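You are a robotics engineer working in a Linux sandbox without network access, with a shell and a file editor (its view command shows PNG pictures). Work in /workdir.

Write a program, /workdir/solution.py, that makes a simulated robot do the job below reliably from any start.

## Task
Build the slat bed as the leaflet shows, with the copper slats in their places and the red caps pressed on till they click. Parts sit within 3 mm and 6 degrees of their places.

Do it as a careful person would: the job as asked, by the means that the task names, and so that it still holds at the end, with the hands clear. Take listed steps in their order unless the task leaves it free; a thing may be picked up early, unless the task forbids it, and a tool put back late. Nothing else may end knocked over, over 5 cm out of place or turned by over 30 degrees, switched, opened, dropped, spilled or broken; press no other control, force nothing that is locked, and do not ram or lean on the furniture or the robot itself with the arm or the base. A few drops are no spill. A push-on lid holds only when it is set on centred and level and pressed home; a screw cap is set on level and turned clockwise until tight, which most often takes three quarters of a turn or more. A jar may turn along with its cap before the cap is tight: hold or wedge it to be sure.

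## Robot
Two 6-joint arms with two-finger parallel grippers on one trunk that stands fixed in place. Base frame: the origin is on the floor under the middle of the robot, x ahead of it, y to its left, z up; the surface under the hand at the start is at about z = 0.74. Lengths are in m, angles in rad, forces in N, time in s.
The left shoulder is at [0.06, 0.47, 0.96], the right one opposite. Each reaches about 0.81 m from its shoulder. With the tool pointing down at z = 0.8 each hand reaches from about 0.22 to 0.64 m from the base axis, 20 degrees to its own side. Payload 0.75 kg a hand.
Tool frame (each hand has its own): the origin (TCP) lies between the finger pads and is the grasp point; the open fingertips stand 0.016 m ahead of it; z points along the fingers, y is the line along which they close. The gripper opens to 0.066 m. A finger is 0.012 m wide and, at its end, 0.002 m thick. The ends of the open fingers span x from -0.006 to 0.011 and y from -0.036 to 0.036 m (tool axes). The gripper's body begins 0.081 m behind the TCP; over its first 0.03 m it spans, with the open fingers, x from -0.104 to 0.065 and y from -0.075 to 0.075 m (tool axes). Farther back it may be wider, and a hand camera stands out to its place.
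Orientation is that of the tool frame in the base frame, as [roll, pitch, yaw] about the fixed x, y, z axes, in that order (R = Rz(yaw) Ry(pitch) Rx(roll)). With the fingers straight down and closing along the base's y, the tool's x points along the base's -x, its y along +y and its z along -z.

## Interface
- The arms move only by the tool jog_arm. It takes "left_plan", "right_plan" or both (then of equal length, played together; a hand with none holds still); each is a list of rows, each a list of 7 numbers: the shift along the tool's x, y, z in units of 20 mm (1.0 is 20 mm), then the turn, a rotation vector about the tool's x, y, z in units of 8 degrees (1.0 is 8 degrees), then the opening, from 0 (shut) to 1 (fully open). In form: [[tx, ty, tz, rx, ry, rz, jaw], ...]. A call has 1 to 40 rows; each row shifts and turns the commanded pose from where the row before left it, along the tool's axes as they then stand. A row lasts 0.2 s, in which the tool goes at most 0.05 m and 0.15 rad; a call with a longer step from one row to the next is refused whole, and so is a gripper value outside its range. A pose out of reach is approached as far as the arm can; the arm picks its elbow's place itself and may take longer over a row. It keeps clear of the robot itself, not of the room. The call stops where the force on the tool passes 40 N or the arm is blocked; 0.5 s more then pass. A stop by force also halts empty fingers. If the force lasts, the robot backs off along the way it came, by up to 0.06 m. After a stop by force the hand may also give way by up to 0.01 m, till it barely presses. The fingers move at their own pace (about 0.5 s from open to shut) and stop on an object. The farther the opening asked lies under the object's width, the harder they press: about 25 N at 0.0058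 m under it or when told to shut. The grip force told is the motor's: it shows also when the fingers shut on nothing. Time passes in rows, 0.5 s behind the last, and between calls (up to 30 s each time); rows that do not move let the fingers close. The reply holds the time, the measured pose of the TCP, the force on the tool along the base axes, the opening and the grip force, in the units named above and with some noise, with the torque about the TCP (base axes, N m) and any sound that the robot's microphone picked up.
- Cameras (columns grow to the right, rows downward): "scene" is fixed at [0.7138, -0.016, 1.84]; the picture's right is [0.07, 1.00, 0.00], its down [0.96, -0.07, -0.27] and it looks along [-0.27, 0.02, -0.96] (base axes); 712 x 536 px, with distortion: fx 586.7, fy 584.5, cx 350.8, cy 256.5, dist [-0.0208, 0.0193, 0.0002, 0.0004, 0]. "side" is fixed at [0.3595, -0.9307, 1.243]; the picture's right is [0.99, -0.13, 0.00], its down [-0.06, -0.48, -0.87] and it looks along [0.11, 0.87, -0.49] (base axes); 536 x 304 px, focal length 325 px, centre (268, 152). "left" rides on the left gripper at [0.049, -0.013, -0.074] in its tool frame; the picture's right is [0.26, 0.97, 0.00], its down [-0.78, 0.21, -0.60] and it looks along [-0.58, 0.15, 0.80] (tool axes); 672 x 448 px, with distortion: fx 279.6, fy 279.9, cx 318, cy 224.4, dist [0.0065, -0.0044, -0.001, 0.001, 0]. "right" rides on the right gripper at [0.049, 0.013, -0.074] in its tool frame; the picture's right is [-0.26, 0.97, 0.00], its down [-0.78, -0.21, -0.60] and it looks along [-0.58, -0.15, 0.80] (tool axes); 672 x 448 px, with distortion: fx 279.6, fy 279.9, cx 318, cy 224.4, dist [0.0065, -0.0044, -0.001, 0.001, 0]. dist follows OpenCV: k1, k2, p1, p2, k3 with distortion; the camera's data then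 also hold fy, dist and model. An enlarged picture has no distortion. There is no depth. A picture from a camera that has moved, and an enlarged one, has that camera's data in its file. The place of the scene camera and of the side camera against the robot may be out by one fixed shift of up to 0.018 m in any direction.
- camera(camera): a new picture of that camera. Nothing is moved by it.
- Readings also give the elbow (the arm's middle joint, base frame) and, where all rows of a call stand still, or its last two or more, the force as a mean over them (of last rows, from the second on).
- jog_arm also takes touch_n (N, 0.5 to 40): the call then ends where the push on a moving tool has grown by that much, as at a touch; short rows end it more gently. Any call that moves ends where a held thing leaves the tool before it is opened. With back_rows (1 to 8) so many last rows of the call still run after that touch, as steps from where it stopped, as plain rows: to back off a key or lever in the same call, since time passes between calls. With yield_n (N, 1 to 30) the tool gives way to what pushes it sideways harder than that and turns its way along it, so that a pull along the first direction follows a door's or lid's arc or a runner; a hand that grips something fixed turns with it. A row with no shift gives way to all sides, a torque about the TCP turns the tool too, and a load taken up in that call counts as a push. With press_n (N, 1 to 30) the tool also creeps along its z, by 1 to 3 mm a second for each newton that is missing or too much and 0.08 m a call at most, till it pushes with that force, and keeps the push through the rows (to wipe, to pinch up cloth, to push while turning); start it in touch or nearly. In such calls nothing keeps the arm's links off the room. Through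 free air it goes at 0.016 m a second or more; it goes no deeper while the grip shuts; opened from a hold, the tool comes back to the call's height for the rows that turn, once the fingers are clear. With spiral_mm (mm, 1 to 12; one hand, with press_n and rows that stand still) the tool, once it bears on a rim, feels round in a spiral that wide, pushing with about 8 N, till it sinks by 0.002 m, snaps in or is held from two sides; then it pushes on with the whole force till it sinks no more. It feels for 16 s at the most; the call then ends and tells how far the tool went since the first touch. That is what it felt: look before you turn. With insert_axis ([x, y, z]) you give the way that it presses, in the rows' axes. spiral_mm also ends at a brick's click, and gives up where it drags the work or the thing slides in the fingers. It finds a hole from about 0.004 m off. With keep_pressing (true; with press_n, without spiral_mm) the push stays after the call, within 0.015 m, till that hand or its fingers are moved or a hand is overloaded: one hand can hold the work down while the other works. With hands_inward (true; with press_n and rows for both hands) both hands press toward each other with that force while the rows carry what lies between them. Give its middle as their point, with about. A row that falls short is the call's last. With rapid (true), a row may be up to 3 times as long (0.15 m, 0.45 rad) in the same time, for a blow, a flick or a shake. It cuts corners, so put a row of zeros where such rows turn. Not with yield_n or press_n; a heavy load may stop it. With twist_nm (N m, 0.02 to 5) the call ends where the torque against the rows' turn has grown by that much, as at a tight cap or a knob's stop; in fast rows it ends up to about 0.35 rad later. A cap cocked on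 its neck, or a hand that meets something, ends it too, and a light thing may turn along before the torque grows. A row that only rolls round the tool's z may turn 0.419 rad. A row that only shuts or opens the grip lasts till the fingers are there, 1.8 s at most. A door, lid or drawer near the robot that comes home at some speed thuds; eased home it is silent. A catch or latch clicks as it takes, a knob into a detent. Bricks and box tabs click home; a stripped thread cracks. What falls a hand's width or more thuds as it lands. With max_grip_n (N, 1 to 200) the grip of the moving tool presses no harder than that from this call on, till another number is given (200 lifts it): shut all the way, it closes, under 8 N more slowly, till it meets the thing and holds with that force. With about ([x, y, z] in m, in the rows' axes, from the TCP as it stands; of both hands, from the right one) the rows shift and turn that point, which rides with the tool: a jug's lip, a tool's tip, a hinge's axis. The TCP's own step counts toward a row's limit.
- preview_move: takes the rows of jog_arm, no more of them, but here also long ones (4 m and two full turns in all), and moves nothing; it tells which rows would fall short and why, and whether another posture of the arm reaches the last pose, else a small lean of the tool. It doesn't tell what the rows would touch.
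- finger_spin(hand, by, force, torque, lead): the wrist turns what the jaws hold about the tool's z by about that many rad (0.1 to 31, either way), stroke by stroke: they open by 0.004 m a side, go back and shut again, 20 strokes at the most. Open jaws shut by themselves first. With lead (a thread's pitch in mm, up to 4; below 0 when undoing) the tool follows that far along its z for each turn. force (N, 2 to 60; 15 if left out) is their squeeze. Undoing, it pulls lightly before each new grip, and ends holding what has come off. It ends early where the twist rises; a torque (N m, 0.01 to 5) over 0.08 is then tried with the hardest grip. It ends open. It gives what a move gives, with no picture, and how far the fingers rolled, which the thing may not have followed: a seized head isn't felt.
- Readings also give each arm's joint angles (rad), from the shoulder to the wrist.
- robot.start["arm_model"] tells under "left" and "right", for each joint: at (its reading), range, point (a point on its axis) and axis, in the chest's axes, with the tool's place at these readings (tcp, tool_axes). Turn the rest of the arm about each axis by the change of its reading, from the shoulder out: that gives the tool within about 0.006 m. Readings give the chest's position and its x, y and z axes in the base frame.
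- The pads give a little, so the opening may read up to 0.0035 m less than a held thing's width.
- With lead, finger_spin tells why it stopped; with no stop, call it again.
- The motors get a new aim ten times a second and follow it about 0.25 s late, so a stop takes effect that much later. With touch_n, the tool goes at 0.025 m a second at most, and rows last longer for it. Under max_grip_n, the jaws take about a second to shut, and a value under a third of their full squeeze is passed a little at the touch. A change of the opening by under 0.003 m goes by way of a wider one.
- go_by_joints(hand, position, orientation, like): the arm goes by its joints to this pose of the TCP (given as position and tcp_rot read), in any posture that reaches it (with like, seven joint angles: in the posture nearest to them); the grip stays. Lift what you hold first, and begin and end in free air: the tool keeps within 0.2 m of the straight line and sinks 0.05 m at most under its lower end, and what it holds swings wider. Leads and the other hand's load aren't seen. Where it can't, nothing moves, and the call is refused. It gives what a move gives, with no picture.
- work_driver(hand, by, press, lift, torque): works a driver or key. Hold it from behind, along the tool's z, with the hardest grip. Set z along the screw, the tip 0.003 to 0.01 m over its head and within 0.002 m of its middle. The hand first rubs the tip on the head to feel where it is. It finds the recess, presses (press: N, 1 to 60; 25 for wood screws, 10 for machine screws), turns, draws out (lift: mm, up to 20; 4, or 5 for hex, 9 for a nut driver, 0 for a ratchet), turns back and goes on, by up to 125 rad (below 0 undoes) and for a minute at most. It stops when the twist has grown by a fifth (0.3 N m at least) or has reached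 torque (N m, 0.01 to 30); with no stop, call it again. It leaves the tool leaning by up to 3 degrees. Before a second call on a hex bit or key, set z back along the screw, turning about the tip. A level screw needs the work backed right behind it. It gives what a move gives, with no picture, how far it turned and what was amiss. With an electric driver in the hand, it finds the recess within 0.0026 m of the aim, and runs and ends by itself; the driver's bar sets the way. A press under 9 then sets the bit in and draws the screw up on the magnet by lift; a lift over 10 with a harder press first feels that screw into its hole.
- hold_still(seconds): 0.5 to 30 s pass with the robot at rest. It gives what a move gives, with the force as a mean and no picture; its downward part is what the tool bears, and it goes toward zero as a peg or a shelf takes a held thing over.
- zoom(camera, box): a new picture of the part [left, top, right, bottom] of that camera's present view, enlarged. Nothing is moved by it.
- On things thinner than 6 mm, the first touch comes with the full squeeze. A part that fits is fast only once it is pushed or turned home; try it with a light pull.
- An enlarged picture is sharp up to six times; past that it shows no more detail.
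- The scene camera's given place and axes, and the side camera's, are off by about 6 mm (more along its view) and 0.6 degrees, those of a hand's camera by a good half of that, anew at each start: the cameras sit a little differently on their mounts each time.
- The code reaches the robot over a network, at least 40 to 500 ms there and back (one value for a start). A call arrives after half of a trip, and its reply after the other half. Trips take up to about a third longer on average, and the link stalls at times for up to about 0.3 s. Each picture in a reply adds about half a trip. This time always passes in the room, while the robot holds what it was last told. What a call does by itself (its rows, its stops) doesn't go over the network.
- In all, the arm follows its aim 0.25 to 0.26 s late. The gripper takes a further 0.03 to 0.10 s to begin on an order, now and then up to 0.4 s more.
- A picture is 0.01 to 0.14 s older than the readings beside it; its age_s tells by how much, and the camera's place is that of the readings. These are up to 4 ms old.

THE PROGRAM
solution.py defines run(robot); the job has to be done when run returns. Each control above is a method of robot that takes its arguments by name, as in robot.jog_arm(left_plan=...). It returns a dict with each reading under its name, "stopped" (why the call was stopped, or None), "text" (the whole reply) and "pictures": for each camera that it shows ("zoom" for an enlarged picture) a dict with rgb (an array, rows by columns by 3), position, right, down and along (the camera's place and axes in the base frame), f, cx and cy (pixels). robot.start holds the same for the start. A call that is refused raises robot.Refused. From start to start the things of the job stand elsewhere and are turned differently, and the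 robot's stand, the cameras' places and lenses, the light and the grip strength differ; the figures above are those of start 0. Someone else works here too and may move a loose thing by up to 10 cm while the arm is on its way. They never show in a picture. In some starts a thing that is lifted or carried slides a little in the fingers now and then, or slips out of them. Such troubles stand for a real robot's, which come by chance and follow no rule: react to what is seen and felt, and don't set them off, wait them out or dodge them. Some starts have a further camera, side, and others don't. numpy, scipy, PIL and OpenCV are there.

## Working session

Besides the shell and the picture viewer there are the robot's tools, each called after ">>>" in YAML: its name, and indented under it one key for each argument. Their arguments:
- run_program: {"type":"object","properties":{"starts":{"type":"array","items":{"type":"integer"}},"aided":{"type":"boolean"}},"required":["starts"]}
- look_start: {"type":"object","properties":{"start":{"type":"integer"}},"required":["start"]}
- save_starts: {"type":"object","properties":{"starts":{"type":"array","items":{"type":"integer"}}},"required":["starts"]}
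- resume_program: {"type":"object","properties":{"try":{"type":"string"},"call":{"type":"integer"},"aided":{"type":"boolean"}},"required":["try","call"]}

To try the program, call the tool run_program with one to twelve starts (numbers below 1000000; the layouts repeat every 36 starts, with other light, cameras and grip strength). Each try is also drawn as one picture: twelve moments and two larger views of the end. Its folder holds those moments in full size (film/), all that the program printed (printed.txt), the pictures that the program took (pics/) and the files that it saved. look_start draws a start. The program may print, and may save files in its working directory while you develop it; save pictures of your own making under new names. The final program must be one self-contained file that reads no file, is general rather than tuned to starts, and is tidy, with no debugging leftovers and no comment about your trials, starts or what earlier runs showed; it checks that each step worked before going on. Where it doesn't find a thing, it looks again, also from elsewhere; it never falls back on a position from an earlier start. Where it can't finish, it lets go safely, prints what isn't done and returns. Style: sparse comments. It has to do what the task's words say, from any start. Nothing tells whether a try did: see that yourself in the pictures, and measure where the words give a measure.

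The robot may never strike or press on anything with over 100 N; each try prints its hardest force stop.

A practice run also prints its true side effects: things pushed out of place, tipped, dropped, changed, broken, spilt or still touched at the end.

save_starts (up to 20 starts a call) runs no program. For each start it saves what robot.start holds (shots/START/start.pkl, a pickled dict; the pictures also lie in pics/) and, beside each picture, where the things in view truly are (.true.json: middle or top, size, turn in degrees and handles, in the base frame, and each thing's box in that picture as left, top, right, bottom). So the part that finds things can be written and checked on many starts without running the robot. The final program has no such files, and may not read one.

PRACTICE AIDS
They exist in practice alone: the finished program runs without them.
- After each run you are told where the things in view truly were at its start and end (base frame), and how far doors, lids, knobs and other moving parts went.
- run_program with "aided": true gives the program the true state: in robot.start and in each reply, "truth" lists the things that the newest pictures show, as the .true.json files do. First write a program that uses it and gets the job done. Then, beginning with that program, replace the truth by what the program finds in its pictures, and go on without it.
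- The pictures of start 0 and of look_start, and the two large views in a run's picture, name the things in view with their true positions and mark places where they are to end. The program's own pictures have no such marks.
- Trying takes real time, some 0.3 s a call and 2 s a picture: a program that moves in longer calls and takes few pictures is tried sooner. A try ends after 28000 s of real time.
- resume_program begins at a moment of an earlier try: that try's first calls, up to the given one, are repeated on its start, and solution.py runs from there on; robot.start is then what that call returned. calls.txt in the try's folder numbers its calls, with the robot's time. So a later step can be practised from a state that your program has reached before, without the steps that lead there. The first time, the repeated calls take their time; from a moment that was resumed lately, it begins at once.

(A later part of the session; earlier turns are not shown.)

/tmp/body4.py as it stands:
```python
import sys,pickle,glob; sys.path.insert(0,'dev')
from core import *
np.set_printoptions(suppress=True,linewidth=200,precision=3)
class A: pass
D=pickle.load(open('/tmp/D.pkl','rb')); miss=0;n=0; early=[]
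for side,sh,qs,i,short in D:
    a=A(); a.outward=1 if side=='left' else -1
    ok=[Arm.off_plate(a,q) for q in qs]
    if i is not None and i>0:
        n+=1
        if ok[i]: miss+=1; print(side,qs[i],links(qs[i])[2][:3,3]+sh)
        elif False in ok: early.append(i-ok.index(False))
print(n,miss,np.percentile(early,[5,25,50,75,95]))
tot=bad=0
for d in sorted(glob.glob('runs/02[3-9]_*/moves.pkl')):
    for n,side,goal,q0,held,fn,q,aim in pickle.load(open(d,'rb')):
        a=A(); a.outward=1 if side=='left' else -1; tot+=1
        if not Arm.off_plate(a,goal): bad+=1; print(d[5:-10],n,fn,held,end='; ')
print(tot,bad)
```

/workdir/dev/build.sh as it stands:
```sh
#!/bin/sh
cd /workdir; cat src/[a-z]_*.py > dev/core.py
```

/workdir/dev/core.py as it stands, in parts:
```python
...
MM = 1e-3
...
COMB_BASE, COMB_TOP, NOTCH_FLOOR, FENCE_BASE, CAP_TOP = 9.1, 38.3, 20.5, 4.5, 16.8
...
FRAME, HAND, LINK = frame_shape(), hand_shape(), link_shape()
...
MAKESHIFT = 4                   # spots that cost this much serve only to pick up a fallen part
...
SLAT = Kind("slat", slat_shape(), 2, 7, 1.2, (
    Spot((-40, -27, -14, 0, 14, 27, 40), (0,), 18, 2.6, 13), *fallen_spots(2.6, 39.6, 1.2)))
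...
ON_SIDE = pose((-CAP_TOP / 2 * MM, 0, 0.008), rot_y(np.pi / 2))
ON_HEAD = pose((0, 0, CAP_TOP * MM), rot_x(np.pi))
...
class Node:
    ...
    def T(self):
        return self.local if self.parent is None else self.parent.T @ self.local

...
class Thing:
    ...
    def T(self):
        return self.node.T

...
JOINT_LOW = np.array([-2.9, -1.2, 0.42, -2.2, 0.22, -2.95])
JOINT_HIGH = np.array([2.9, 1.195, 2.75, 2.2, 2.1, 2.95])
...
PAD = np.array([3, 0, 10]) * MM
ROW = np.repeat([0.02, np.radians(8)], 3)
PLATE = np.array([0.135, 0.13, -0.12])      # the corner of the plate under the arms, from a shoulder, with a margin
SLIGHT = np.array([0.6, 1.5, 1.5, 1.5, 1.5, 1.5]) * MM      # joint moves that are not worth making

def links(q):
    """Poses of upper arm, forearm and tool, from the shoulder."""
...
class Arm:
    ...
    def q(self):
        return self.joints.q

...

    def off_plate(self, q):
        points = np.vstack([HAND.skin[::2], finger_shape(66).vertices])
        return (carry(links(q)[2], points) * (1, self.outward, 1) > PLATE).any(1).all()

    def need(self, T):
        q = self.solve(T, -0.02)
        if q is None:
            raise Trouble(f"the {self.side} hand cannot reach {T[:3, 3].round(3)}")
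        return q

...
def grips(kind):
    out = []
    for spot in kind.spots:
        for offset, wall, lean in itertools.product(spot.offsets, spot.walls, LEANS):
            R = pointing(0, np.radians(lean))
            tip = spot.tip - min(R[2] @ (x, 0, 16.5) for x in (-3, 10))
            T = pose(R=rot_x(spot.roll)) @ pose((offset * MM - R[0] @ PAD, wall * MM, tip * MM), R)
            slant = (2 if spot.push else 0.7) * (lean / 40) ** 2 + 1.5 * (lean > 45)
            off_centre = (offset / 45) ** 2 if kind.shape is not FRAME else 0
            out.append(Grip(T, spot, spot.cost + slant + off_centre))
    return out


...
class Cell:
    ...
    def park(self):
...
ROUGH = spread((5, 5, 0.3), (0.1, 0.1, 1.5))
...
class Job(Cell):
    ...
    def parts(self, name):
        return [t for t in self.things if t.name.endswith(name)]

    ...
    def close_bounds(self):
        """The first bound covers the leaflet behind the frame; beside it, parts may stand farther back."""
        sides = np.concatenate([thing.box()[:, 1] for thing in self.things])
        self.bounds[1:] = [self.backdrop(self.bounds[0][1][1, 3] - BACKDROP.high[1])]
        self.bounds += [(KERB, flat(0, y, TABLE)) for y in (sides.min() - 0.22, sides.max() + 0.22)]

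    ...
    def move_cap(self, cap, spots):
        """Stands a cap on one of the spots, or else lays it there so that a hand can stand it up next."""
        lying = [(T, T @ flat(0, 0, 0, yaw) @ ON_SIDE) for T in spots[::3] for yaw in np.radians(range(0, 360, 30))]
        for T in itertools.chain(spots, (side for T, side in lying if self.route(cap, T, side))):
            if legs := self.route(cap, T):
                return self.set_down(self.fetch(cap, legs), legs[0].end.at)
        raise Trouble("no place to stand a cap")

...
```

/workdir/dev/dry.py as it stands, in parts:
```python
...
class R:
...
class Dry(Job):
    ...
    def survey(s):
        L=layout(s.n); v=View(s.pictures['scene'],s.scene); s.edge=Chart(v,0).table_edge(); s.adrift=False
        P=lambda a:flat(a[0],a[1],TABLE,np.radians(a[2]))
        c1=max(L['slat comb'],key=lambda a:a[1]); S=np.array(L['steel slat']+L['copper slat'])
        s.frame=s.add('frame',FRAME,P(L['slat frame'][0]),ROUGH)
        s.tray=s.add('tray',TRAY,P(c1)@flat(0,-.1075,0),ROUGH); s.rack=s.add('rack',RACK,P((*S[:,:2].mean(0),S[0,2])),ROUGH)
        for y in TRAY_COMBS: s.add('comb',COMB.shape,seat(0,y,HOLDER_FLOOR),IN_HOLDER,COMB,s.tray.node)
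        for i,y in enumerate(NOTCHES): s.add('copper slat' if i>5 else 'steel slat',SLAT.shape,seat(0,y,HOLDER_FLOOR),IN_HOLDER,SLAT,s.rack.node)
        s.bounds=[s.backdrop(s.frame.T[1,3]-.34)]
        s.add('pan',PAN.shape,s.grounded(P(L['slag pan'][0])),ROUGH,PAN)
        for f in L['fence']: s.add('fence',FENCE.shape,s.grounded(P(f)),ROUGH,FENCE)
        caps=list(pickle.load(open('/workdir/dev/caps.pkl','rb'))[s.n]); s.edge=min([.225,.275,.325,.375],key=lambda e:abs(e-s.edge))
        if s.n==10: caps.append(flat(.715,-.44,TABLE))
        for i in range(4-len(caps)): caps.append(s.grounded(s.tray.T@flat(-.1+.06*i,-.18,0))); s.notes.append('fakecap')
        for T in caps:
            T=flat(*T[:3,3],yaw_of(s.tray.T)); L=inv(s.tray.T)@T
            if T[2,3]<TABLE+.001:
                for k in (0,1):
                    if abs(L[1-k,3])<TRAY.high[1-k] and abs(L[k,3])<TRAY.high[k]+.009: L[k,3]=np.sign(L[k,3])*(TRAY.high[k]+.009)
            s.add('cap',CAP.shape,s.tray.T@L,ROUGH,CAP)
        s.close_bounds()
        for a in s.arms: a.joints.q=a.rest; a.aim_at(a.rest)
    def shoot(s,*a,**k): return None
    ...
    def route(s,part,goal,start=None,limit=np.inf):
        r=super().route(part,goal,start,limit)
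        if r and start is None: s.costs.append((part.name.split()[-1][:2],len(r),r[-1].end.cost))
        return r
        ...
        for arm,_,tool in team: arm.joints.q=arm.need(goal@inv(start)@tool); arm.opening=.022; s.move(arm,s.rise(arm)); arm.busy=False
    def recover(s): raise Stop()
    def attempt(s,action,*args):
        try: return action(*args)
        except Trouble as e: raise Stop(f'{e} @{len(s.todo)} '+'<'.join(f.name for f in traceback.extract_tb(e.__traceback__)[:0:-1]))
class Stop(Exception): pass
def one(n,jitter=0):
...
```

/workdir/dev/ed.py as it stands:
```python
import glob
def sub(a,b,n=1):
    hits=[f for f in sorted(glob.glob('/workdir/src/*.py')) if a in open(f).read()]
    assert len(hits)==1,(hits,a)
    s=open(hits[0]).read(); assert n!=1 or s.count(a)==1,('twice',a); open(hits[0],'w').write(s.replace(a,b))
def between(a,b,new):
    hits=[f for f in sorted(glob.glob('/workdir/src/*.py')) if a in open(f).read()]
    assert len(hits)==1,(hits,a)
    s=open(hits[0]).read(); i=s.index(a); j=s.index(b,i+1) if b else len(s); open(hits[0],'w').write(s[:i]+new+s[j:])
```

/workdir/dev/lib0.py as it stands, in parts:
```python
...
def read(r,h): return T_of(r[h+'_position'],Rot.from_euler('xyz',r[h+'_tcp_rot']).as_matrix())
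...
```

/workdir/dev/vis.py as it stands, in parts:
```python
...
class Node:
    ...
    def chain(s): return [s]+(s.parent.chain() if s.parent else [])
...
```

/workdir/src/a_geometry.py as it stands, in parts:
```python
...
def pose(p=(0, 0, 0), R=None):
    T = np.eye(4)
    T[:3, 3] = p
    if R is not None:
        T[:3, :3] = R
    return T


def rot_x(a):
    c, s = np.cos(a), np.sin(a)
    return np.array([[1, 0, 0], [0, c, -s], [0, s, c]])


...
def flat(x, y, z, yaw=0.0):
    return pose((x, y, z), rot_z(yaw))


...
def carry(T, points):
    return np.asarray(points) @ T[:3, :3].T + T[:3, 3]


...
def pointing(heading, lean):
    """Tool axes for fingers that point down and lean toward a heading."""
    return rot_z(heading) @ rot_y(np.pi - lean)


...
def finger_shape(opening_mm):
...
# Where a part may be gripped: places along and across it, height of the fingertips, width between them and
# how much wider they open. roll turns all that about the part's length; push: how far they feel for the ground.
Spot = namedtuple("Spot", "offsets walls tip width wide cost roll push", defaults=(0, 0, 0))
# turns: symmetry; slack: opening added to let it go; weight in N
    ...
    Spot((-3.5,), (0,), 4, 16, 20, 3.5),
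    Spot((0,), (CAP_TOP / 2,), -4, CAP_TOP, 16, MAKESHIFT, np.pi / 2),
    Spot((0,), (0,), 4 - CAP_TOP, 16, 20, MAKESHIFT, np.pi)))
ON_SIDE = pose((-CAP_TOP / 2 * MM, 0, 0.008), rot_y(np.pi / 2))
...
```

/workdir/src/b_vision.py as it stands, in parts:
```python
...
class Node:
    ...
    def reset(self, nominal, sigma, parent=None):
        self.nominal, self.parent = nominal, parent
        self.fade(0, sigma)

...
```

```bash
cd /workdir; cat > /tmp/e2.py <<'E'
from ed import *
sub('''            if (q > JOINT_LOW + spare).all() and (q < JOINT_HIGH - spare).all() \\
                    and q[2] > JOINT_LOW[2] + min(5 * spare, 0.15) and (spare < 0 or T[0, 3] > 0.38 or self.off_plate(q)):
''','''            if (q > JOINT_LOW + spare).all() and (q < JOINT_HIGH - spare).all() \\
                    and q[2] > JOINT_LOW[2] + min(5 * spare, 0.15) \\
                    and (spare < 0 or T[0, 3] > 0.38 or self.off_trunk(q)):
''')
between('''    def off_plate''','''    def need''','''    def off_trunk(self, q):
        points = carry(links(q)[2], np.vstack([HAND.skin[::2], finger_shape(66).vertices])) * (1, self.outward, 1)
        return (points > PLATE).any(1).all() and np.linalg.norm(points[:, :2], axis=1).min() > COLUMN

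''')
sub('''PLATE = np.array([0.135, 0.13, -0.12])      # the corner of the plate under the arms, from a shoulder, with a margin
''','''PLATE, COLUMN = (0.131, 0.13, -0.123), 0.115      # the trunk from a shoulder: its plate's corner, an arm's foot
''')
E
PYTHONPATH=$PYTHONPATH:dev python /tmp/e2.py && sh dev/build.sh; sed -i 's/off_plate/off_trunk/g' /tmp/body4.py; python /tmp/body4.py; time python dev/dry.py | cut -c1-200
```

```text
left [-1.027 -0.027  2.386 -0.259  0.9   -0.938] [0.151 0.241 0.854]
481 1 [1. 2. 3. 3. 6.]
023_start36 70 travel ; 023_start71 68 g ; 025_start36 93 travel ; 025_start67 86 travel comb; 025_start67 88 fetch comb; 026_start77 67 g ; 026_start77 69 g ; 026_start77 69 g ; 026_start78 78 travel ; 026_start83 310 insert steel slat; 028_start121 470 grasp ; 028_start121 488 grasp ; 028_start121 506 grasp ; 028_start121 524 grasp ; 028_start121 542 grasp ; 028_start121 560 grasp ; 028_start121 578 grasp ; 028_start123 69 g ; 028_start123 71 g ; 028_start123 531 travel ; 028_start125 448 travel cap; 028_start125 455 grasp ; 028_start125 508 travel ; 5170 23
 0 ok slide2 (448 -6 -144)>(398 4 -144) Rpin edge-53 ho0 pa0.0 co0.0 sl0.1 fe0.2 ca0.9 rows3809  15s
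 1 ok slide2 (596 -53 -87)>(466 -63 -87) Rpin edge-7 ho5 pa0.0 co0.2 sl2.0 fe0.6 ca0.2 rows4710  16s
 2 ok slide2 (506 -59 1)>(406 11 1) Rpin edge-23 ho1 ca0.2 pa0.0 co0.9 sl0.9 fe1.1 rows3891  15s
 3 ok slide2 (482 -73 -174)>(402 -43 -174) edge-34 ho0 pa0.0 co0.0 sl0.9 fe0.1 ca1.0 rows3768  11s
 4 ok slide2 (563 27 170)>(443 37 180) Rpin edge-84 ho2 pa0.2 co0.7 sl1.2 fe1.1 ca0.6 rows4359  15s
 5 ok slide2 (512 1 85)>(362 21 85) Rpin edge+34 ho0 pa0.0 co0.0 sl0.7 fe0.2 ca0.6 rows3770  18s
 6 ok slide2 (547 45 -142)>(447 35 -142) Rpin Rpin edge-103 ho0 pa0.2 co0.3 sl0.2 fe0.3 ca0.6 rows3822  14s
 7 ok slide2 (571 -15 162)>(441 25 -178) Rpin edge-89 ho2 pa0.1 co0.7 sl1.1 fe1.1 ca0.4 rows4457  12s
 8 ok slide2 (573 19 -10)>(413 19 0) Rpin edge-64 ho1 pa0.0 co1.4 sl1.1 fe1.1 ca0.2 rows3973  13s
 9 ok fakecap slide2 (571 27 -3)>(401 27 -3) Rpin edge-81 ho2 pa0.0 co1.5 sl0.6 fe1.1 ca0.3 rows4281  12s
10 ok slide2 (498 -24 -13)>(398 16 -3) Rpin edge-34 ho1 pa0.0 co1.3 sl0.5 fe1.1 ca0.4 rows3921  15s
11 ok slide2 (512 -102 -92)>(402 -92 -92) edge+32 ho5 pa0.0 co0.0 sl1.4 fe0.0 ca0.3 rows4255  11s
12 ok slide2 (558 -30 -171)>(438 10 -171) Rpin edge-101 ho0 ca0.6 pa0.0 co0.8 sl0.5 fe1.3 rows4106  12s
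13 ok slide2 (466 6 177)>(406 16 177) Rpin edge-26 ho1 pa0.0 co1.6 sl0.7 fe0.7 ca0.2 rows4033  14s
14 ok slide1 (645 -111 -93)>(475 -101 -93) edge+2 ho7 ca1.0 pa0.0 co0.0 sl3.4 fe0.2 rows5224  20s
15 ok slide2 (504 -14 175)>(404 26 175) Rpin edge-30 ho2 ca0.2 pa0.0 co1.5 sl0.6 fe0.7 rows4005  13s
16 ok slide2 (470 60 16)>(420 -0 16) Rpin edge-26 ho0 ca1.8 pa0.0 co0.2 sl0.3 fe0.6 rows3727  12s
17 ok slide2 (489 2 -90)>(369 2 -90) Rtab edge+54 ho1 pa0.0 co0.0 sl1.3 fe0.1 ca1.0 rows4153  17s
18 ok  edge+162 ho7 pa0.0 co0.2 sl2.1 fe0.4 ca0.3 rows4243  13s
19 ok slide2 (552 -62 -7)>(442 -102 -7) edge-45 ho5 pa0.0 co0.0 sl1.6 fe0.1 ca0.6 rows4148  10s
20 ok slide2 (514 34 -89)>(374 34 -89) Rpin edge+6 ho1 pa0.0 co0.2 sl1.6 fe0.3 ca0.5 rows4198  12s
21 ok slide2 (481 2 -28)>(411 -18 -28) edge-40 ho5 pa0.0 co1.5 sl2.0 fe1.5 ca0.7 rows4126  11s
22 ok slide2 (541 -90 167)>(441 -100 167) edge-52 ho6 pa0.0 co0.0 sl1.6 fe0.2 ca0.5 rows4307  13s
23 ok  edge+33 ho4 pa0.0 co0.0 sl1.4 fe0.0 ca0.4 rows3983  15s
24 ok slide2 (503 -23 21)>(423 -13 21) Rpin edge-76 ho0 pa0.0 co0.2 sl0.3 fe0.2 ca0.6 rows3434  13s
25 ok slide2 (484 -92 179)>(374 -82 179) edge-5 ho0 pa0.0 co0.0 sl1.6 fe0.0 ca0.4 rows3643  16s
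26 ok slide2 (451 -3 179)>(411 7 179) Rpin edge-18 ho1 pa0.0 co0.8 sl1.0 fe0.7 ca0.2 rows4165  16s
27 ok slide2 (538 -50 -88)>(388 -40 -88) edge+18 ho3 ca0.7 pa0.0 co0.0 sl1.4 fe0.0 rows4426  17s
28 ok  edge+94 ho8 pa0.0 co0.0 sl2.1 fe0.0 ca0.3 rows4751  14s
29 ok fakecap slide2 (551 -18 -1)>(411 22 -1) Rpin edge-68 ho1 pa0.0 co2.0 sl0.5 fe1.1 ca0.2 rows3583  17s
30 ok slide2 (501 -105 -89)>(421 -95 -89) edge+53 ho6 pa0.0 co0.0 sl1.7 fe0.1 ca0.5 rows4703  13s
31 ok  edge+154 ho6 pa0.0 co0.0 sl1.8 fe0.0 ca0.2 rows4050  12s
32 ok slide2 (520 -147 -91)>(370 -137 -91) edge+2 ho6 ca0.1 pa0.0 co0.0 sl2.0 fe0.0 rows4649  16s
33 ok slide2 (518 -18 15)>(418 -18 15) Rpin edge-27 ho0 ca0.4 pa0.0 co0.1 sl0.6 fe0.2 rows3597  18s
34 ok slide2 (613 -103 -90)>(463 -83 -90) edge-2 ho6 ca1.1 pa0.0 co0.1 sl1.2 fe0.2 rows4896  17s
35 ok fakecap slide2 (542 -110 -171)>(472 -190 -171) edge-17 ho8 ca0.5 pa0.0 co0.0 sl1.6 fe0.0 rows4255  15s
real	4m21.281s
user	8m26.906s
sys	0m0.489s
```

```bash
cd /workdir; python - <<'E'
s=open('dev/dry.py').read()
s=s.replace("""        s.close_bounds()
        for a in s.arms: a.joints""","""        if os.environ.get('L'):
            rng=np.random.default_rng(s.n+int(os.environ['L'])*100); c=s.parts('cap')[0 if s.n==19 else rng.integers(4)]
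            yaw=-1.4 if s.n==19 else rng.uniform(-np.pi,np.pi); head=s.n%4==0
            c.node.reset(flat(*c.T[:3,3],yaw)@(ON_HEAD if head else ON_SIDE),ROUGH); s.notes.append('HEAD' if head else 'LY%.0f'%np.degrees(yaw))
            s.todo=s.todo[:3]+s.todo[-6:]; s.things=[t for t in s.things if t.kind is not SLAT]
        s.close_bounds()
        for a in s.arms: a.joints""")
s=s.replace("    def recover(s): raise Stop()","""    def recover(s):
        if sys._getframe(1).f_code.co_name!='stand_cap': raise Stop()
        s.park()
    def set_down(s,arm,T):
        s.notes.append('%s>%s%s'%(arm.side[0],'up' if T[2,2]>.5 else 'side',(T[:2,3]*1e3).round())); super().set_down(arm,T)""")
open('dev/dry.py','w').write(s)
E
time L=1 python dev/dry.py | cut -c1-230 | sed 's/slide[12] ([^)]*)>([^)]*)//; s/edge.*rows[0-9]*//'
```

```text
 0 FAIL no place to stand a cap @4 move_cap<stand_cap<choose<fit HEAD    49s
 1 ok LY-51  r>side[ 472. -356.] r>up[ 525. -272.] Rpin   18s
 2 ok LY31 r>up[305.  59.]  r>side[ 465. -273.] r>up[ 445. -321.]   15s
 3 FAIL no place to stand a cap @4 move_cap<stand_cap<choose<fit LY-99    31s
 4 FAIL no place to stand a cap @4 move_cap<stand_cap<choose<fit HEAD    28s
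 5 ok LY177  r>side[ 407. -282.] r>up[ 455. -282.] r>up[255.  -2.] Rtab   14s
 6 ok LY-165  r>side[ 472. -276.] r>up[ 465. -312.] Rpin Rpin   16s
 7 ok LY-8  r>side[ 469. -286.] r>up[ 465. -339.] Rpin  {'tray:set_down4': 1} 14s
 8 FAIL no place to stand a cap @4 move_cap<stand_cap<choose<fit HEAD r>up[ 355. -191.]    36s
 9 ok fakecap LY123  r>side[ 407. -302.] r>up[ 455. -302.] Rpin  {'tray:set_down4': 1} 14s
10 ok LY4  r>side[ 418. -276.] r>up[ 425. -312.]   12s
11 FAIL no place to stand a cap @4 move_cap<stand_cap<choose<fit LY-119    30s
12 FAIL no place to stand a cap @9 move_cap<place_frame HEAD   24s
13 ok LY-126 r>side[ 418. -276.] r>up[ 425. -312.] Rpin  {'tray:set_down4': 1} 16s
14 FAIL no place to stand a cap @9 move_cap<place_frame LY-129   20s
15 ok LY37 r>up[ 365. -382.] l>up[305. 138.]  r>side[ 432. -286.] r>up[ 425. -242.]   16s
16 FAIL no place to stand a cap @4 move_cap<stand_cap<choose<fit HEAD r>up[625. -92.]    43s
17 ok LY-123  r>side[ 407. -282.] r>up[ 455. -282.] r>up[255.  -2.] Rtab   15s
18 ok LY158 r>side[ 422. -326.] r>up[ 375. -322.]   12s
19 ok LY-80  r>side[ 502. -351.] r>up[ 355. -287.]   16s
20 FAIL no place to stand a cap @4 move_cap<stand_cap<choose<fit HEAD    34s
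21 ok LY-73  r>side[ 429. -289.] r>up[ 425. -242.]  {'tray:set_down4': 1} 11s
22 ok LY-117  r>side[ 422. -324.] r>up[ 495. -280.]   10s
23 ok LY-161 r>side[ 422. -323.] r>up[ 415. -239.]   11s
24 FAIL no place to stand a cap @4 move_cap<stand_cap<choose<fit HEAD r>up[ 415. -386.]    28s
25 ok LY-2 r>up[ 255. -312.]  r>side[ 407. -392.] r>up[ 415. -292.]  {'tray:set_down4': 1} 17s
26 ok LY159 r>side[ 421. -297.] r>up[ 465. -290.] Rpin   13s
27 FAIL no place to stand a cap @4 move_cap<stand_cap<choose<fit LY-105 r>up[ 305. -284.]    29s
28 FAIL no place to stand a cap @4 move_cap<stand_cap<choose<fit HEAD   38s
29 ok fakecap LY-96 r>up[ 355. -174.]  Rpin   6s
30 ok LY-152 r>side[ 425. -314.] r>up[ 465. -322.]   12s
31 ok LY36 r>side[ 389. -279.] r>up[ 385. -232.]   11s
32 FAIL no place to stand a cap @4 move_cap<stand_cap<choose<fit HEAD r>up[ 305. -172.]    33s
33 ok LY4 l>side[305.  70.]  l>up[385. 278.]   14s
34 ok LY2 r>up[445. 101.]  r>side[ 492. -383.] r>up[ 545. -319.]   11s
35 ok fakecap LY-79 r>up[ 435. -492.]  r>side[ 475. -364.] r>up[ 515. -372.]   17s
real	6m13.954s
user	12m7.756s
sys	0m0.381s
```

```bash
cd /workdir; cat > /tmp/e3.py <<'E'
from ed import *
sub('''# how much wider they open. roll turns all that about the part's length; push: how far they feel for the ground.
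Spot = namedtuple("Spot", "offsets walls tip width wide cost roll push", defaults=(0, 0, 0))''',
'''# how much wider they open. roll turns all that about the part's length, heading the hand alone about the upright;
# push: how far the fingers feel for the ground.
Spot = namedtuple("Spot", "offsets walls tip width wide cost roll push heading", defaults=(0, 0, 0, 0))''')
sub('''    Spot((0,), (CAP_TOP / 2,), -4, CAP_TOP, 16, MAKESHIFT, np.pi / 2),
''','''    *(Spot((0,), (CAP_TOP / 2,), tip, 16, 16, MAKESHIFT + (tip > -4), np.pi / 2, 0, heading)
      for tip in (-4, -2.5) for heading in (0, np.pi / 2, -np.pi / 2)),
''')
sub('''            R = pointing(0, np.radians(lean))
            tip = spot.tip - min(R[2] @ (x, 0, 16.5) for x in (-3, 10))
            T = pose(R=rot_x(spot.roll)) @ pose((offset * MM - R[0] @ PAD, wall * MM, tip * MM), R)
''','''            R = pointing(spot.heading, np.radians(lean))
            tip = spot.tip - min(R[2] @ (x, 0, 16.5) for x in (-3, 10))
            T = pose(R=rot_x(spot.roll)) @ pose((offset * MM - R[0] @ PAD, wall * MM - R[1] @ PAD, tip * MM), R)
''')
sub('''        for T in itertools.chain(spots, (side for T, side in lying if self.route(cap, T, side))):
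''','''        handy = (side for T, side in lying if self.route(cap, T, side))
        for T in itertools.chain(spots, handy if cap.T[2, 2] > -0.8 else (side for _, side in lying)):
''')
E
PYTHONPATH=$PYTHONPATH:dev python /tmp/e3.py && sh dev/build.sh; time L=1 python dev/dry.py 0 3 4 8 11 12 14 16 20 24 27 28 32 19 | cut -c1-230 | sed 's/slide[12] ([^)]*)>([^)]*)//; s/edge.*rows[0-9]*//'
```

```text
 0 FAIL no place to stand a cap @4 move_cap<stand_cap<choose<fit HEAD    40s
 3 ok LY-99  r>side[ 425. -313.] r>up[ 465. -321.]   18s
 4 FAIL no place to stand a cap @4 move_cap<stand_cap<choose<fit HEAD    42s
 8 FAIL no place to stand a cap @4 move_cap<stand_cap<choose<fit HEAD r>up[ 355. -191.]    62s
11 ok LY-119  r>side[ 493. -300.] r>up[ 465. -340.]  {'tray:set_down4': 1} 25s
12 FAIL no place to stand a cap @9 move_cap<place_frame HEAD   35s
14 FAIL no place to stand a cap @9 move_cap<place_frame LY-129   38s
16 FAIL no place to stand a cap @4 move_cap<stand_cap<choose<fit HEAD r>up[625. -92.]    63s
20 FAIL no place to stand a cap @4 move_cap<stand_cap<choose<fit HEAD    42s
24 FAIL no place to stand a cap @4 move_cap<stand_cap<choose<fit HEAD r>up[ 415. -386.]    48s
27 ok LY-105 r>up[ 305. -284.]  r>side[ 445. -296.] r>up[ 465. -264.]   20s
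28 FAIL no place to stand a cap @4 move_cap<stand_cap<choose<fit HEAD   59s
32 FAIL no place to stand a cap @4 move_cap<stand_cap<choose<fit HEAD r>up[ 305. -172.]    47s
19 ok LY-80  r>side[ 502. -351.] r>up[ 355. -287.]   34s
real	4m56.339s
user	9m25.676s
sys	0m0.320s
```

```bash
cd /workdir; cat > /tmp/e4.py <<'E'
from ed import *
sub("Spot((0,), (0,), 4 - CAP_TOP, 16, 20, MAKESHIFT, np.pi)","Spot((-3.5,), (0,), 4 - CAP_TOP, 16, 20, MAKESHIFT, np.pi)")
sub('''        handy = (side for T, side in lying if self.route(cap, T, side))
        for T in itertools.chain(spots, handy if cap.T[2, 2] > -0.8 else (side for _, side in lying)):
''','''        handy = (side for T, side in lying if cap.T[2, 2] > -0.8 and self.route(cap, T, side))
        for T in itertools.chain(spots, handy, (side for _, side in lying)):
''')
sub('''"""Stands a cap on one of the spots, or else lays it there so that a hand can stand it up next."""''','''"""Stands a cap on one of the spots, or else lays it there, at best so that a hand can stand it up next."""''')
E
PYTHONPATH=$PYTHONPATH:dev python /tmp/e4.py && sh dev/build.sh; time L=1 python dev/dry.py 0 4 8 12 14 16 20 24 28 32 | cut -c1-230 | sed 's/slide[12] ([^)]*)>([^)]*)//; s/edge.*rows[0-9]*//'
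```

```text
 0 ok HEAD  r>side[ 417. -282.] r>side[ 421. -249.] r>up[ 425. -302.] Rpin   35s
 4 ok HEAD  r>side[ 457. -281.] r>side[ 461. -328.] r>up[ 465. -281.] Rpin  {'tray:set_down4': 1} 34s
 8 ok HEAD r>up[ 355. -191.]  r>side[ 427. -271.] r>side[ 427. -311.] r>up[ 435. -271.] Rpin   36s
12 FAIL no place to stand a cap @9 move_cap<place_frame HEAD   34s
14 FAIL no place to stand a cap @9 move_cap<place_frame LY-129   58s
16 ok HEAD r>up[625. -92.]  r>side[ 417. -272.] r>up[ 425. -312.] Rpin   18s
20 ok HEAD  r>side[ 417. -272.] r>up[ 425. -312.] Rpin   24s
24 ok HEAD r>up[ 415. -386.]  r>side[ 407. -286.] r>side[ 448. -302.] r>up[ 415. -286.] Rpin   37s
28 ok HEAD r>side[ 321. -277.] r>side[ 425. -376.] r>up[ 325. -284.]   42s
32 ok HEAD r>up[ 305. -172.]  r>side[ 425. -380.] r>side[ 329. -279.] r>up[ 425. -372.]   37s
real	3m6.338s
user	5m51.047s
sys	0m0.319s
```

```bash
cd /workdir; cp dev/solution_wrapper.py solution.py; cat solution.py
```

```text
import sys
sys.path.insert(0, '/workdir/dev')
import wrap
def run(robot): wrap.run(robot)
```

>>> run_program:
  starts: [157,161,163,56,57,94,59,60]

```text
start 157: the program ran to its end; ended at 50 s after 23 calls; force stops 0; side effects: none; picture: runs/030_start157/film.png
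truly, at the start (base frame, m): slat frame middle [0.466, 0.006, 0.773], turned 177.0 degrees; slag pan middle [0.537, -0.457, 0.755], turned 0.0 degrees; slat comb middle [0.485, -0.267, 0.768], turned 0.0 degrees; slat comb middle [0.485, -0.297, 0.768], turned 0.0 degrees; steel slat middle [0.473, 0.273, 0.769], turned -1.0 degrees; steel slat middle [0.472, 0.247, 0.769], turned -1.0 degrees; copper slat middle [0.474, 0.377, 0.769], turned -1.0 degrees; steel slat middle [0.472, 0.221, 0.769], turned -1.0 degrees; copper slat middle [0.473, 0.351, 0.769], turned -1.0 degrees; copper slat middle [0.473, 0.325, 0.769], turned -1.0 degrees; steel slat middle [0.472, 0.195, 0.769], turned -1.0 degrees; copper slat middle [0.473, 0.299, 0.769], turned -1.0 degrees; steel slat middle [0.471, 0.169, 0.769], turned -1.0 degrees; steel slat middle [0.471, 0.143, 0.769], turned -1.0 degrees; fence middle [0.485, -0.34, 0.763], turned 0.0 degrees; fence middle [0.485, -0.385, 0.763], turned 0.0 degrees
truly, at the end (base frame, m): slat frame middle [0.466, 0.006, 0.773], turned 177.0 degrees; slag pan middle [0.537, -0.457, 0.755], turned 0.0 degrees; slat comb middle [0.485, -0.267, 0.768], turned 0.0 degrees; slat comb middle [0.485, -0.297, 0.768], turned 0.0 degrees; steel slat middle [0.473, 0.273, 0.769], turned -1.0 degrees; steel slat middle [0.472, 0.247, 0.769], turned -1.0 degrees; copper slat middle [0.474, 0.377, 0.769], turned -1.0 degrees; steel slat middle [0.472, 0.221, 0.769], turned -1.0 degrees; copper slat middle [0.473, 0.351, 0.769], turned -1.0 degrees; copper slat middle [0.473, 0.325, 0.769], turned -1.0 degrees; steel slat middle [0.472, 0.195, 0.769], turned -1.0 degrees; copper slat middle [0.473, 0.299, 0.769], turned -1.0 degrees; steel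 slat middle [0.471, 0.169, 0.769], turned -1.0 degrees; steel slat middle [0.471, 0.143, 0.769], turned -1.0 degrees; fence middle [0.485, -0.34, 0.763], turned 0.0 degrees; fence middle [0.485, -0.385, 0.763], turned 0.0 degrees
[23] T: cannot find the fence
EXC Trouble('cannot find the fence') (1451, 'find')
calls 23 sim 49s real 69s todo 19

start 161: the program ran to its end; ended at 1350 s after 586 calls; force stops 0; side effects: none; picture: runs/030_start161/film.png
truly, at the start (base frame, m): slat frame middle [0.489, 0.002, 0.773], turned -90.0 degrees; slag pan middle [0.487, -0.407, 0.755], turned 0.0 degrees; slat comb middle [0.435, -0.217, 0.768], turned 0.0 degrees; slat comb middle [0.435, -0.247, 0.768], turned 0.0 degrees; steel slat middle [0.411, 0.333, 0.769], turned -5.0 degrees; steel slat middle [0.408, 0.307, 0.769], turned -5.0 degrees; copper slat middle [0.42, 0.436, 0.769], turned -5.0 degrees; steel slat middle [0.406, 0.281, 0.769], turned -5.0 degrees; copper slat middle [0.418, 0.411, 0.769], turned -5.0 degrees; copper slat middle [0.415, 0.385, 0.769], turned -5.0 degrees; steel slat middle [0.404, 0.255, 0.769], turned -5.0 degrees; copper slat middle [0.413, 0.359, 0.769], turned -5.0 degrees; steel slat middle [0.402, 0.229, 0.769], turned -5.0 degrees; steel slat middle [0.399, 0.203, 0.769], turned -5.0 degrees; fence middle [0.435, -0.29, 0.763], turned 0.0 degrees; fence middle [0.435, -0.335, 0.763], turned 0.0 degrees
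truly, at the end (base frame, m): slat frame middle [0.379, 0.002, 0.773], turned -90.0 degrees; slag pan middle [0.38, 0.003, 0.757], turned 90.0 degrees; slat comb middle [0.325, 0.002, 0.768], turned 90.0 degrees; slat comb middle [0.433, 0.001, 0.768], turned 90.0 degrees; steel slat middle [0.38, 0.118, 0.79], turned 0.0 degrees; steel slat middle [0.38, 0.092, 0.79], turned 0.0 degrees; copper slat middle [0.379, 0.066, 0.79], turned 0.0 degrees; steel slat middle [0.379, 0.04, 0.79], turned 0.0 degrees; copper slat middle [0.379, 0.014, 0.79], turned 0.0 degrees; copper slat middle [0.379, -0.012, 0.79], turned 0.0 degrees; steel slat middle [0.38, -0.038, 0.79], turned 0.0 degrees; copper slat middle [0.379, -0.064, 0.79], turned 180.0 degrees; steel slat middle [0.378, -0.09, 0.79], turned 180.0 degrees; steel slat middle [0.379, -0.115, 0.79], turned 0.0 degrees; fence middle [0.303, 0.003, 0.808], turned 90.0 degrees; fence middle [0.455, 0.002, 0.808], turned -90.0 degrees
calls 586 sim 1350s real 1605s todo 0

start 163: the program ran to its end; ended at 1536 s after 664 calls; force stops 0; side effects: none; picture: runs/030_start163/film.png
truly, at the start (base frame, m): slat frame middle [0.552, -0.062, 0.773], turned -7.0 degrees; slag pan middle [0.61, -0.449, 0.755], turned 1.0 degrees; slat comb middle [0.555, -0.259, 0.768], turned 1.0 degrees; slat comb middle [0.556, -0.289, 0.768], turned 1.0 degrees; steel slat middle [0.495, 0.282, 0.769], turned -1.0 degrees; steel slat middle [0.495, 0.256, 0.769], turned -1.0 degrees; copper slat middle [0.497, 0.386, 0.769], turned -1.0 degrees; steel slat middle [0.495, 0.23, 0.769], turned -1.0 degrees; copper slat middle [0.496, 0.36, 0.769], turned -1.0 degrees; copper slat middle [0.496,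 0.334, 0.769], turned -1.0 degrees; steel slat middle [0.495, 0.204, 0.769], turned -1.0 degrees; copper slat middle [0.496, 0.308, 0.769], turned -1.0 degrees; steel slat middle [0.494, 0.179, 0.769], turned -1.0 degrees; steel slat middle [0.494, 0.153, 0.769], turned -1.0 degrees; fence middle [0.556, -0.332, 0.763], turned 1.0 degrees; fence middle [0.557, -0.377, 0.763], turned 1.0 degrees
truly, at the end (base frame, m): slat frame middle [0.442, -0.105, 0.773], turned -7.0 degrees; slag pan middle [0.442, -0.103, 0.757], turned -8.0 degrees; slat comb middle [0.449, -0.051, 0.768], turned -7.0 degrees; slat comb middle [0.436, -0.158, 0.768], turned -7.0 degrees; steel slat middle [0.559, -0.119, 0.79], turned 83.0 degrees; steel slat middle [0.533, -0.117, 0.79], turned 83.0 degrees; copper slat middle [0.507, -0.114, 0.79], turned 83.0 degrees; steel slat middle [0.481, -0.11, 0.79], turned 83.0 degrees; copper slat middle [0.455, -0.107, 0.79], turned 83.0 degrees; copper slat middle [0.43, -0.103, 0.79], turned 82.0 degrees; steel slat middle [0.404, -0.099, 0.79], turned -98.0 degrees; copper slat middle [0.378, -0.095, 0.79], turned 83.0 degrees; steel slat middle [0.352, -0.092, 0.79], turned -97.0 degrees; steel slat middle [0.326, -0.089, 0.79], turned -97.0 degrees; fence middle [0.451, -0.029, 0.808], turned -7.0 degrees; fence middle [0.432, -0.179, 0.808], turned -7.0 degrees
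calls 664 sim 1535s real 1694s todo 0

start 56: the program ran to its end; ended at 1313 s after 607 calls; force stops 0; side effects: none; picture: runs/030_start56/film.png
truly, at the start (base frame, m): slat frame middle [0.514, 0.034, 0.773], turned -89.0 degrees; slag pan middle [0.537, -0.357, 0.755], turned 0.0 degrees; slat comb middle [0.485, -0.167, 0.768], turned 0.0 degrees; slat comb middle [0.485, -0.197, 0.768], turned 0.0 degrees; steel slat middle [0.539, 0.373, 0.769], turned -8.0 degrees; steel slat middle [0.535, 0.348, 0.769], turned -8.0 degrees; copper slat middle [0.554, 0.476, 0.769], turned -8.0 degrees; steel slat middle [0.531, 0.322, 0.769], turned -8.0 degrees; copper slat middle [0.55, 0.451, 0.769], turned -8.0 degrees; copper slat middle [0.546, 0.425, 0.769], turned -8.0 degrees; steel slat middle [0.528, 0.296, 0.769], turned -8.0 degrees; copper slat middle [0.543, 0.399, 0.769], turned -8.0 degrees; steel slat middle [0.524, 0.271, 0.769], turned -8.0 degrees; steel slat middle [0.52, 0.245, 0.769], turned -8.0 degrees; fence middle [0.485, -0.24, 0.763], turned 0.0 degrees; fence middle [0.485, -0.285, 0.763], turned 0.0 degrees
truly, at the end (base frame, m): slat frame middle [0.363, 0.053, 0.773], turned -88.0 degrees; slag pan middle [0.364, 0.055, 0.757], turned 91.0 degrees; slat comb middle [0.417, 0.054, 0.768], turned 92.0 degrees; slat comb middle [0.309, 0.052, 0.768], turned 92.0 degrees; steel slat middle [0.367, -0.064, 0.79], turned -179.0 degrees; steel slat middle [0.365, -0.038, 0.79], turned 1.0 degrees; copper slat middle [0.364, -0.012, 0.79], turned 1.0 degrees; steel slat middle [0.365, 0.013, 0.79], turned 1.0 degrees; copper slat middle [0.363, 0.04, 0.79], turned 1.0 degrees; copper slat middle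 [0.363, 0.066, 0.79], turned 1.0 degrees; steel slat middle [0.363, 0.091, 0.79], turned 1.0 degrees; copper slat middle [0.362, 0.117, 0.79], turned 1.0 degrees; steel slat middle [0.361, 0.143, 0.79], turned 1.0 degrees; steel slat middle [0.36, 0.169, 0.79], turned 1.0 degrees; fence middle [0.439, 0.054, 0.808], turned -88.0 degrees; fence middle [0.288, 0.052, 0.808], turned 92.0 degrees
[545] T: the cap does not sit right
calls 607 sim 1313s real 1490s todo 0

start 57: the program ran to its end; ended at 558 s after 189 calls; force stops 0; side effects: sb comb0 is still touched; picture: runs/030_start57/film.png
truly, at the start (base frame, m): slat frame middle [0.481, 0.002, 0.773], turned -28.0 degrees; slag pan middle [0.537, -0.407, 0.755], turned 0.0 degrees; slat comb middle [0.485, -0.217, 0.768], turned 0.0 degrees; slat comb middle [0.485, -0.247, 0.768], turned 0.0 degrees; steel slat middle [0.476, 0.333, 0.769], turned 4.0 degrees; steel slat middle [0.477, 0.307, 0.769], turned 4.0 degrees; copper slat middle [0.469, 0.437, 0.769], turned 4.0 degrees; steel slat middle [0.479, 0.281, 0.769], turned 4.0 degrees; copper slat middle [0.471, 0.411, 0.769], turned 4.0 degrees; copper slat middle [0.473, 0.385, 0.769], turned 4.0 degrees; steel slat middle [0.481, 0.255, 0.769], turned 4.0 degrees; copper slat middle [0.474, 0.359, 0.769], turned 4.0 degrees; steel slat middle [0.482, 0.229, 0.769], turned 4.0 degrees; steel slat middle [0.484, 0.203, 0.769], turned 4.0 degrees; fence middle [0.485, -0.29, 0.763], turned 0.0 degrees; fence middle [0.485, -0.335, 0.763], turned 0.0 degrees
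truly, at the end (base frame, m): slat frame middle [0.392, -0.022, 0.773], turned -27.0 degrees; slag pan middle [0.392, -0.022, 0.757], turned 153.0 degrees; slat comb middle [0.556, 0.352, 0.87], turned 93.0 degrees; slat comb middle [0.485, -0.247, 0.768], turned 0.0 degrees; steel slat middle [0.49, 0.217, 0.769], turned -15.0 degrees; steel slat middle [0.483, 0.192, 0.769], turned -15.0 degrees; copper slat middle [0.513, 0.319, 0.769], turned -15.0 degrees; steel slat middle [0.477, 0.167, 0.769], turned -15.0 degrees; copper slat middle [0.508, 0.297, 0.769], turned -15.0 degrees; copper slat middle [0.5, 0.272, 0.769], turned -15.0 degrees; steel slat middle [0.47, 0.142, 0.769], turned -15.0 degrees; copper slat middle [0.494, 0.247, 0.769], turned -15.0 degrees; steel slat middle [0.464, 0.117, 0.769], turned -15.0 degrees; steel slat middle [0.458, 0.091, 0.769], turned -15.0 degrees; fence middle [0.485, -0.29, 0.763], turned 0.0 degrees; fence middle [0.485, -0.335, 0.763], turned 0.0 degrees
[128] T: the left hand cannot reach [0.4 0.1 0.8]
[139] T: the comb is not where it was
[151] T: the comb is not where it was
[163] T: the comb is not where it was
[175] T: the comb is not where it was
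[182] T: stopped in row 27 (left hand): the arm was blocked; the commanded pose is now the measured
[189] T: stopped in row 29 (left hand): the arm was blocked; the commanded pose is now the measured
EXC Trouble('stopped in row 29 (left hand): the arm was blocked; the commanded pose is now the measured one') (1187, 'act')
calls 189 sim 558s real 688s todo 18

start 94: the program ran to its end; ended at 1357 s after 629 calls; force stops 0; side effects: none; picture: runs/030_start94/film.png
truly, at the start (base frame, m): slat frame middle [0.541, -0.09, 0.773], turned 167.0 degrees; slag pan middle [0.601, -0.461, 0.755], turned 1.0 degrees; slat comb middle [0.546, -0.272, 0.768], turned 1.0 degrees; slat comb middle [0.546, -0.302, 0.768], turned 1.0 degrees; steel slat middle [0.515, 0.28, 0.769], turned -14.0 degrees; steel slat middle [0.508, 0.255, 0.769], turned -14.0 degrees; copper slat middle [0.54, 0.381, 0.769], turned -14.0 degrees; steel slat middle [0.502, 0.229, 0.769], turned -14.0 degrees; copper slat middle [0.534, 0.355, 0.769], turned -14.0 degrees; copper slat middle [0.527, 0.33, 0.769], turned -14.0 degrees; steel slat middle [0.496, 0.204, 0.769], turned -14.0 degrees; copper slat middle [0.521, 0.305, 0.769], turned -14.0 degrees; steel slat middle [0.489, 0.179, 0.769], turned -14.0 degrees; steel slat middle [0.483, 0.154, 0.769], turned -14.0 degrees; fence middle [0.547, -0.345, 0.763], turned 1.0 degrees; fence middle [0.548, -0.39, 0.763], turned 1.0 degrees
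truly, at the end (base frame, m): slat frame middle [0.442, -0.102, 0.773], turned 167.0 degrees; slag pan middle [0.441, -0.102, 0.757], turned -14.0 degrees; slat comb middle [0.454, -0.05, 0.768], turned -13.0 degrees; slat comb middle [0.43, -0.154, 0.768], turned -13.0 degrees; steel slat middle [0.555, -0.13, 0.79], turned 77.0 degrees; steel slat middle [0.53, -0.123, 0.79], turned 77.0 degrees; copper slat middle [0.505, -0.117, 0.79], turned 77.0 degrees; steel slat middle [0.48, -0.111, 0.79], turned -103.0 degrees; copper slat middle [0.454, -0.105, 0.79], turned 77.0 degrees; copper slat middle [0.429, -0.099, 0.79], turned 77.0 degrees; steel slat middle [0.404, -0.092, 0.79], turned -103.0 degrees; copper slat middle [0.379, -0.087, 0.79], turned 77.0 degrees; steel slat middle [0.354, -0.08, 0.79], turned -103.0 degrees; steel slat middle [0.328, -0.074, 0.79], turned 77.0 degrees; fence middle [0.46, -0.028, 0.808], turned -13.0 degrees; fence middle [0.424, -0.176, 0.808], turned -13.0 degrees
calls 629 sim 1357s real 1553s todo 0

start 59: the program ran to its end; ended at 1510 s after 511 calls; force stops 1, the hardest at 40 N; side effects: none; picture: runs/030_start59/film.png
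truly, at the start (base frame, m): slat frame middle [0.421, -0.092, 0.773], turned 172.0 degrees; slag pan middle [0.514, -0.504, 0.755], turned 0.0 degrees; slat comb middle [0.463, -0.314, 0.768], turned 0.0 degrees; slat comb middle [0.463, -0.344, 0.768], turned 0.0 degrees; steel slat middle [0.437, 0.231, 0.769], turned 19.0 degrees; steel slat middle [0.446, 0.206, 0.769], turned 19.0 degrees; copper slat middle [0.404, 0.329, 0.769], turned 19.0 degrees; steel slat middle [0.454, 0.182, 0.769], turned 19.0 degrees; copper slat middle [0.412, 0.305, 0.769], turned 19.0 degrees; copper slat middle [0.421, 0.28, 0.769], turned 19.0 degrees; steel slat middle [0.463, 0.157, 0.769], turned 19.0 degrees; copper slat middle [0.429, 0.256, 0.769], turned 19.0 degrees; steel slat middle [0.471, 0.132, 0.769], turned 19.0 degrees; steel slat middle [0.479, 0.108, 0.769], turned 19.0 degrees; fence middle [0.463, -0.387, 0.763], turned 0.0 degrees; fence middle [0.462, -0.432, 0.763], turned 0.0 degrees
truly, at the end (base frame, m): slat frame middle [0.42, -0.093, 0.773], turned 173.0 degrees; slag pan middle [0.421, -0.091, 0.757], turned -7.0 degrees; slat comb middle [0.427, -0.039, 0.768], turned -7.0 degrees; slat comb middle [0.414, -0.146, 0.768], turned -7.0 degrees; steel slat middle [0.511, -0.105, 0.79], turned 83.0 degrees; steel slat middle [0.459, -0.098, 0.79], turned 83.0 degrees; copper slat middle [0.485, -0.101, 0.79], turned 83.0 degrees; steel slat middle [0.382, -0.088, 0.79], turned 83.0 degrees; copper slat middle [0.433, -0.094, 0.79], turned 83.0 degrees; copper slat middle [0.408, -0.09, 0.79], turned 83.0 degrees; steel slat middle [0.33, -0.082, 0.79], turned 83.0 degrees; copper slat middle [0.356, -0.084, 0.79], turned 83.0 degrees; steel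 slat middle [0.378, 0.039, 0.741], turned -18.0 degrees; steel slat middle [0.304, -0.077, 0.79], turned 83.0 degrees; fence middle [0.463, -0.387, 0.763], turned 0.0 degrees; fence middle [0.462, -0.432, 0.763], turned 0.0 degrees
[244] T: stopped in row 10 (left hand): the held thing left the tool; the commanded pose is now the
[266] T: stopped in row 18 (left hand): the held thing left the tool; the commanded pose is now the
[289] T: stopped in row 6 (right hand): the force on the tool passed its limit at 40 N (the reading
[418] T: no way to take a steel slat to its place
[430] T: no way to take a steel slat to its place
[463] T: no way to take a steel slat to its place
[475] T: no way to take a steel slat to its place
[487] T: no way to take a steel slat to its place
[499] T: no way to take a steel slat to its place
[511] T: no way to take a steel slat to its place
EXC Trouble('no way to take a steel slat to its place') (1887, 'choose')
calls 511 sim 1509s real 1488s todo 7

start 60: the program ran to its end; ended at 1408 s after 609 calls; force stops 0; side effects: none; picture: runs/030_start60/film.png
truly, at the start (base frame, m): slat frame middle [0.503, -0.023, 0.773], turned 21.0 degrees; slag pan middle [0.603, -0.403, 0.755], turned 2.0 degrees; slat comb middle [0.544, -0.215, 0.768], turned 2.0 degrees; slat comb middle [0.545, -0.245, 0.768], turned 2.0 degrees; steel slat middle [0.594, 0.326, 0.769], turned 14.0 degrees; steel slat middle [0.6, 0.301, 0.769], turned 14.0 degrees; copper slat middle [0.568, 0.426, 0.769], turned 14.0 degrees; steel slat middle [0.607, 0.275, 0.769], turned 14.0 degrees; copper slat middle [0.575, 0.401, 0.769], turned 14.0 degrees; copper slat middle [0.581, 0.376, 0.769], turned 14.0 degrees; steel slat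 middle [0.613, 0.25, 0.769], turned 14.0 degrees; copper slat middle [0.587, 0.351, 0.769], turned 14.0 degrees; steel slat middle [0.62, 0.225, 0.769], turned 14.0 degrees; steel slat middle [0.626, 0.2, 0.769], turned 14.0 degrees; fence middle [0.547, -0.288, 0.763], turned 2.0 degrees; fence middle [0.548, -0.333, 0.763], turned 2.0 degrees
truly, at the end (base frame, m): slat frame middle [0.423, -0.023, 0.773], turned 22.0 degrees; slag pan middle [0.423, -0.023, 0.757], turned 22.0 degrees; slat comb middle [0.404, 0.028, 0.768], turned 21.0 degrees; slat comb middle [0.444, -0.072, 0.768], turned 22.0 degrees; steel slat middle [0.532, 0.021, 0.79], turned -68.0 degrees; steel slat middle [0.508, 0.011, 0.79], turned -68.0 degrees; copper slat middle [0.484, 0.002, 0.79], turned -69.0 degrees; steel slat middle [0.46, -0.008, 0.79], turned -69.0 degrees; copper slat middle [0.436, -0.017, 0.79], turned -68.0 degrees; copper slat middle [0.412, -0.028, 0.79], turned -69.0 degrees; steel slat middle [0.387, -0.036, 0.79], turned -69.0 degrees; copper slat middle [0.364, -0.046, 0.79], turned -68.0 degrees; steel slat middle [0.339, -0.055, 0.79], turned -69.0 degrees; steel slat middle [0.315, -0.066, 0.79], turned -69.0 degrees; fence middle [0.395, 0.048, 0.808], turned 22.0 degrees; fence middle [0.452, -0.093, 0.808], turned 22.0 degrees
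[285] T: the steel slat does not sit right
[425] T: the fingers missed the fence
calls 609 sim 1408s real 1589s todo 0
```

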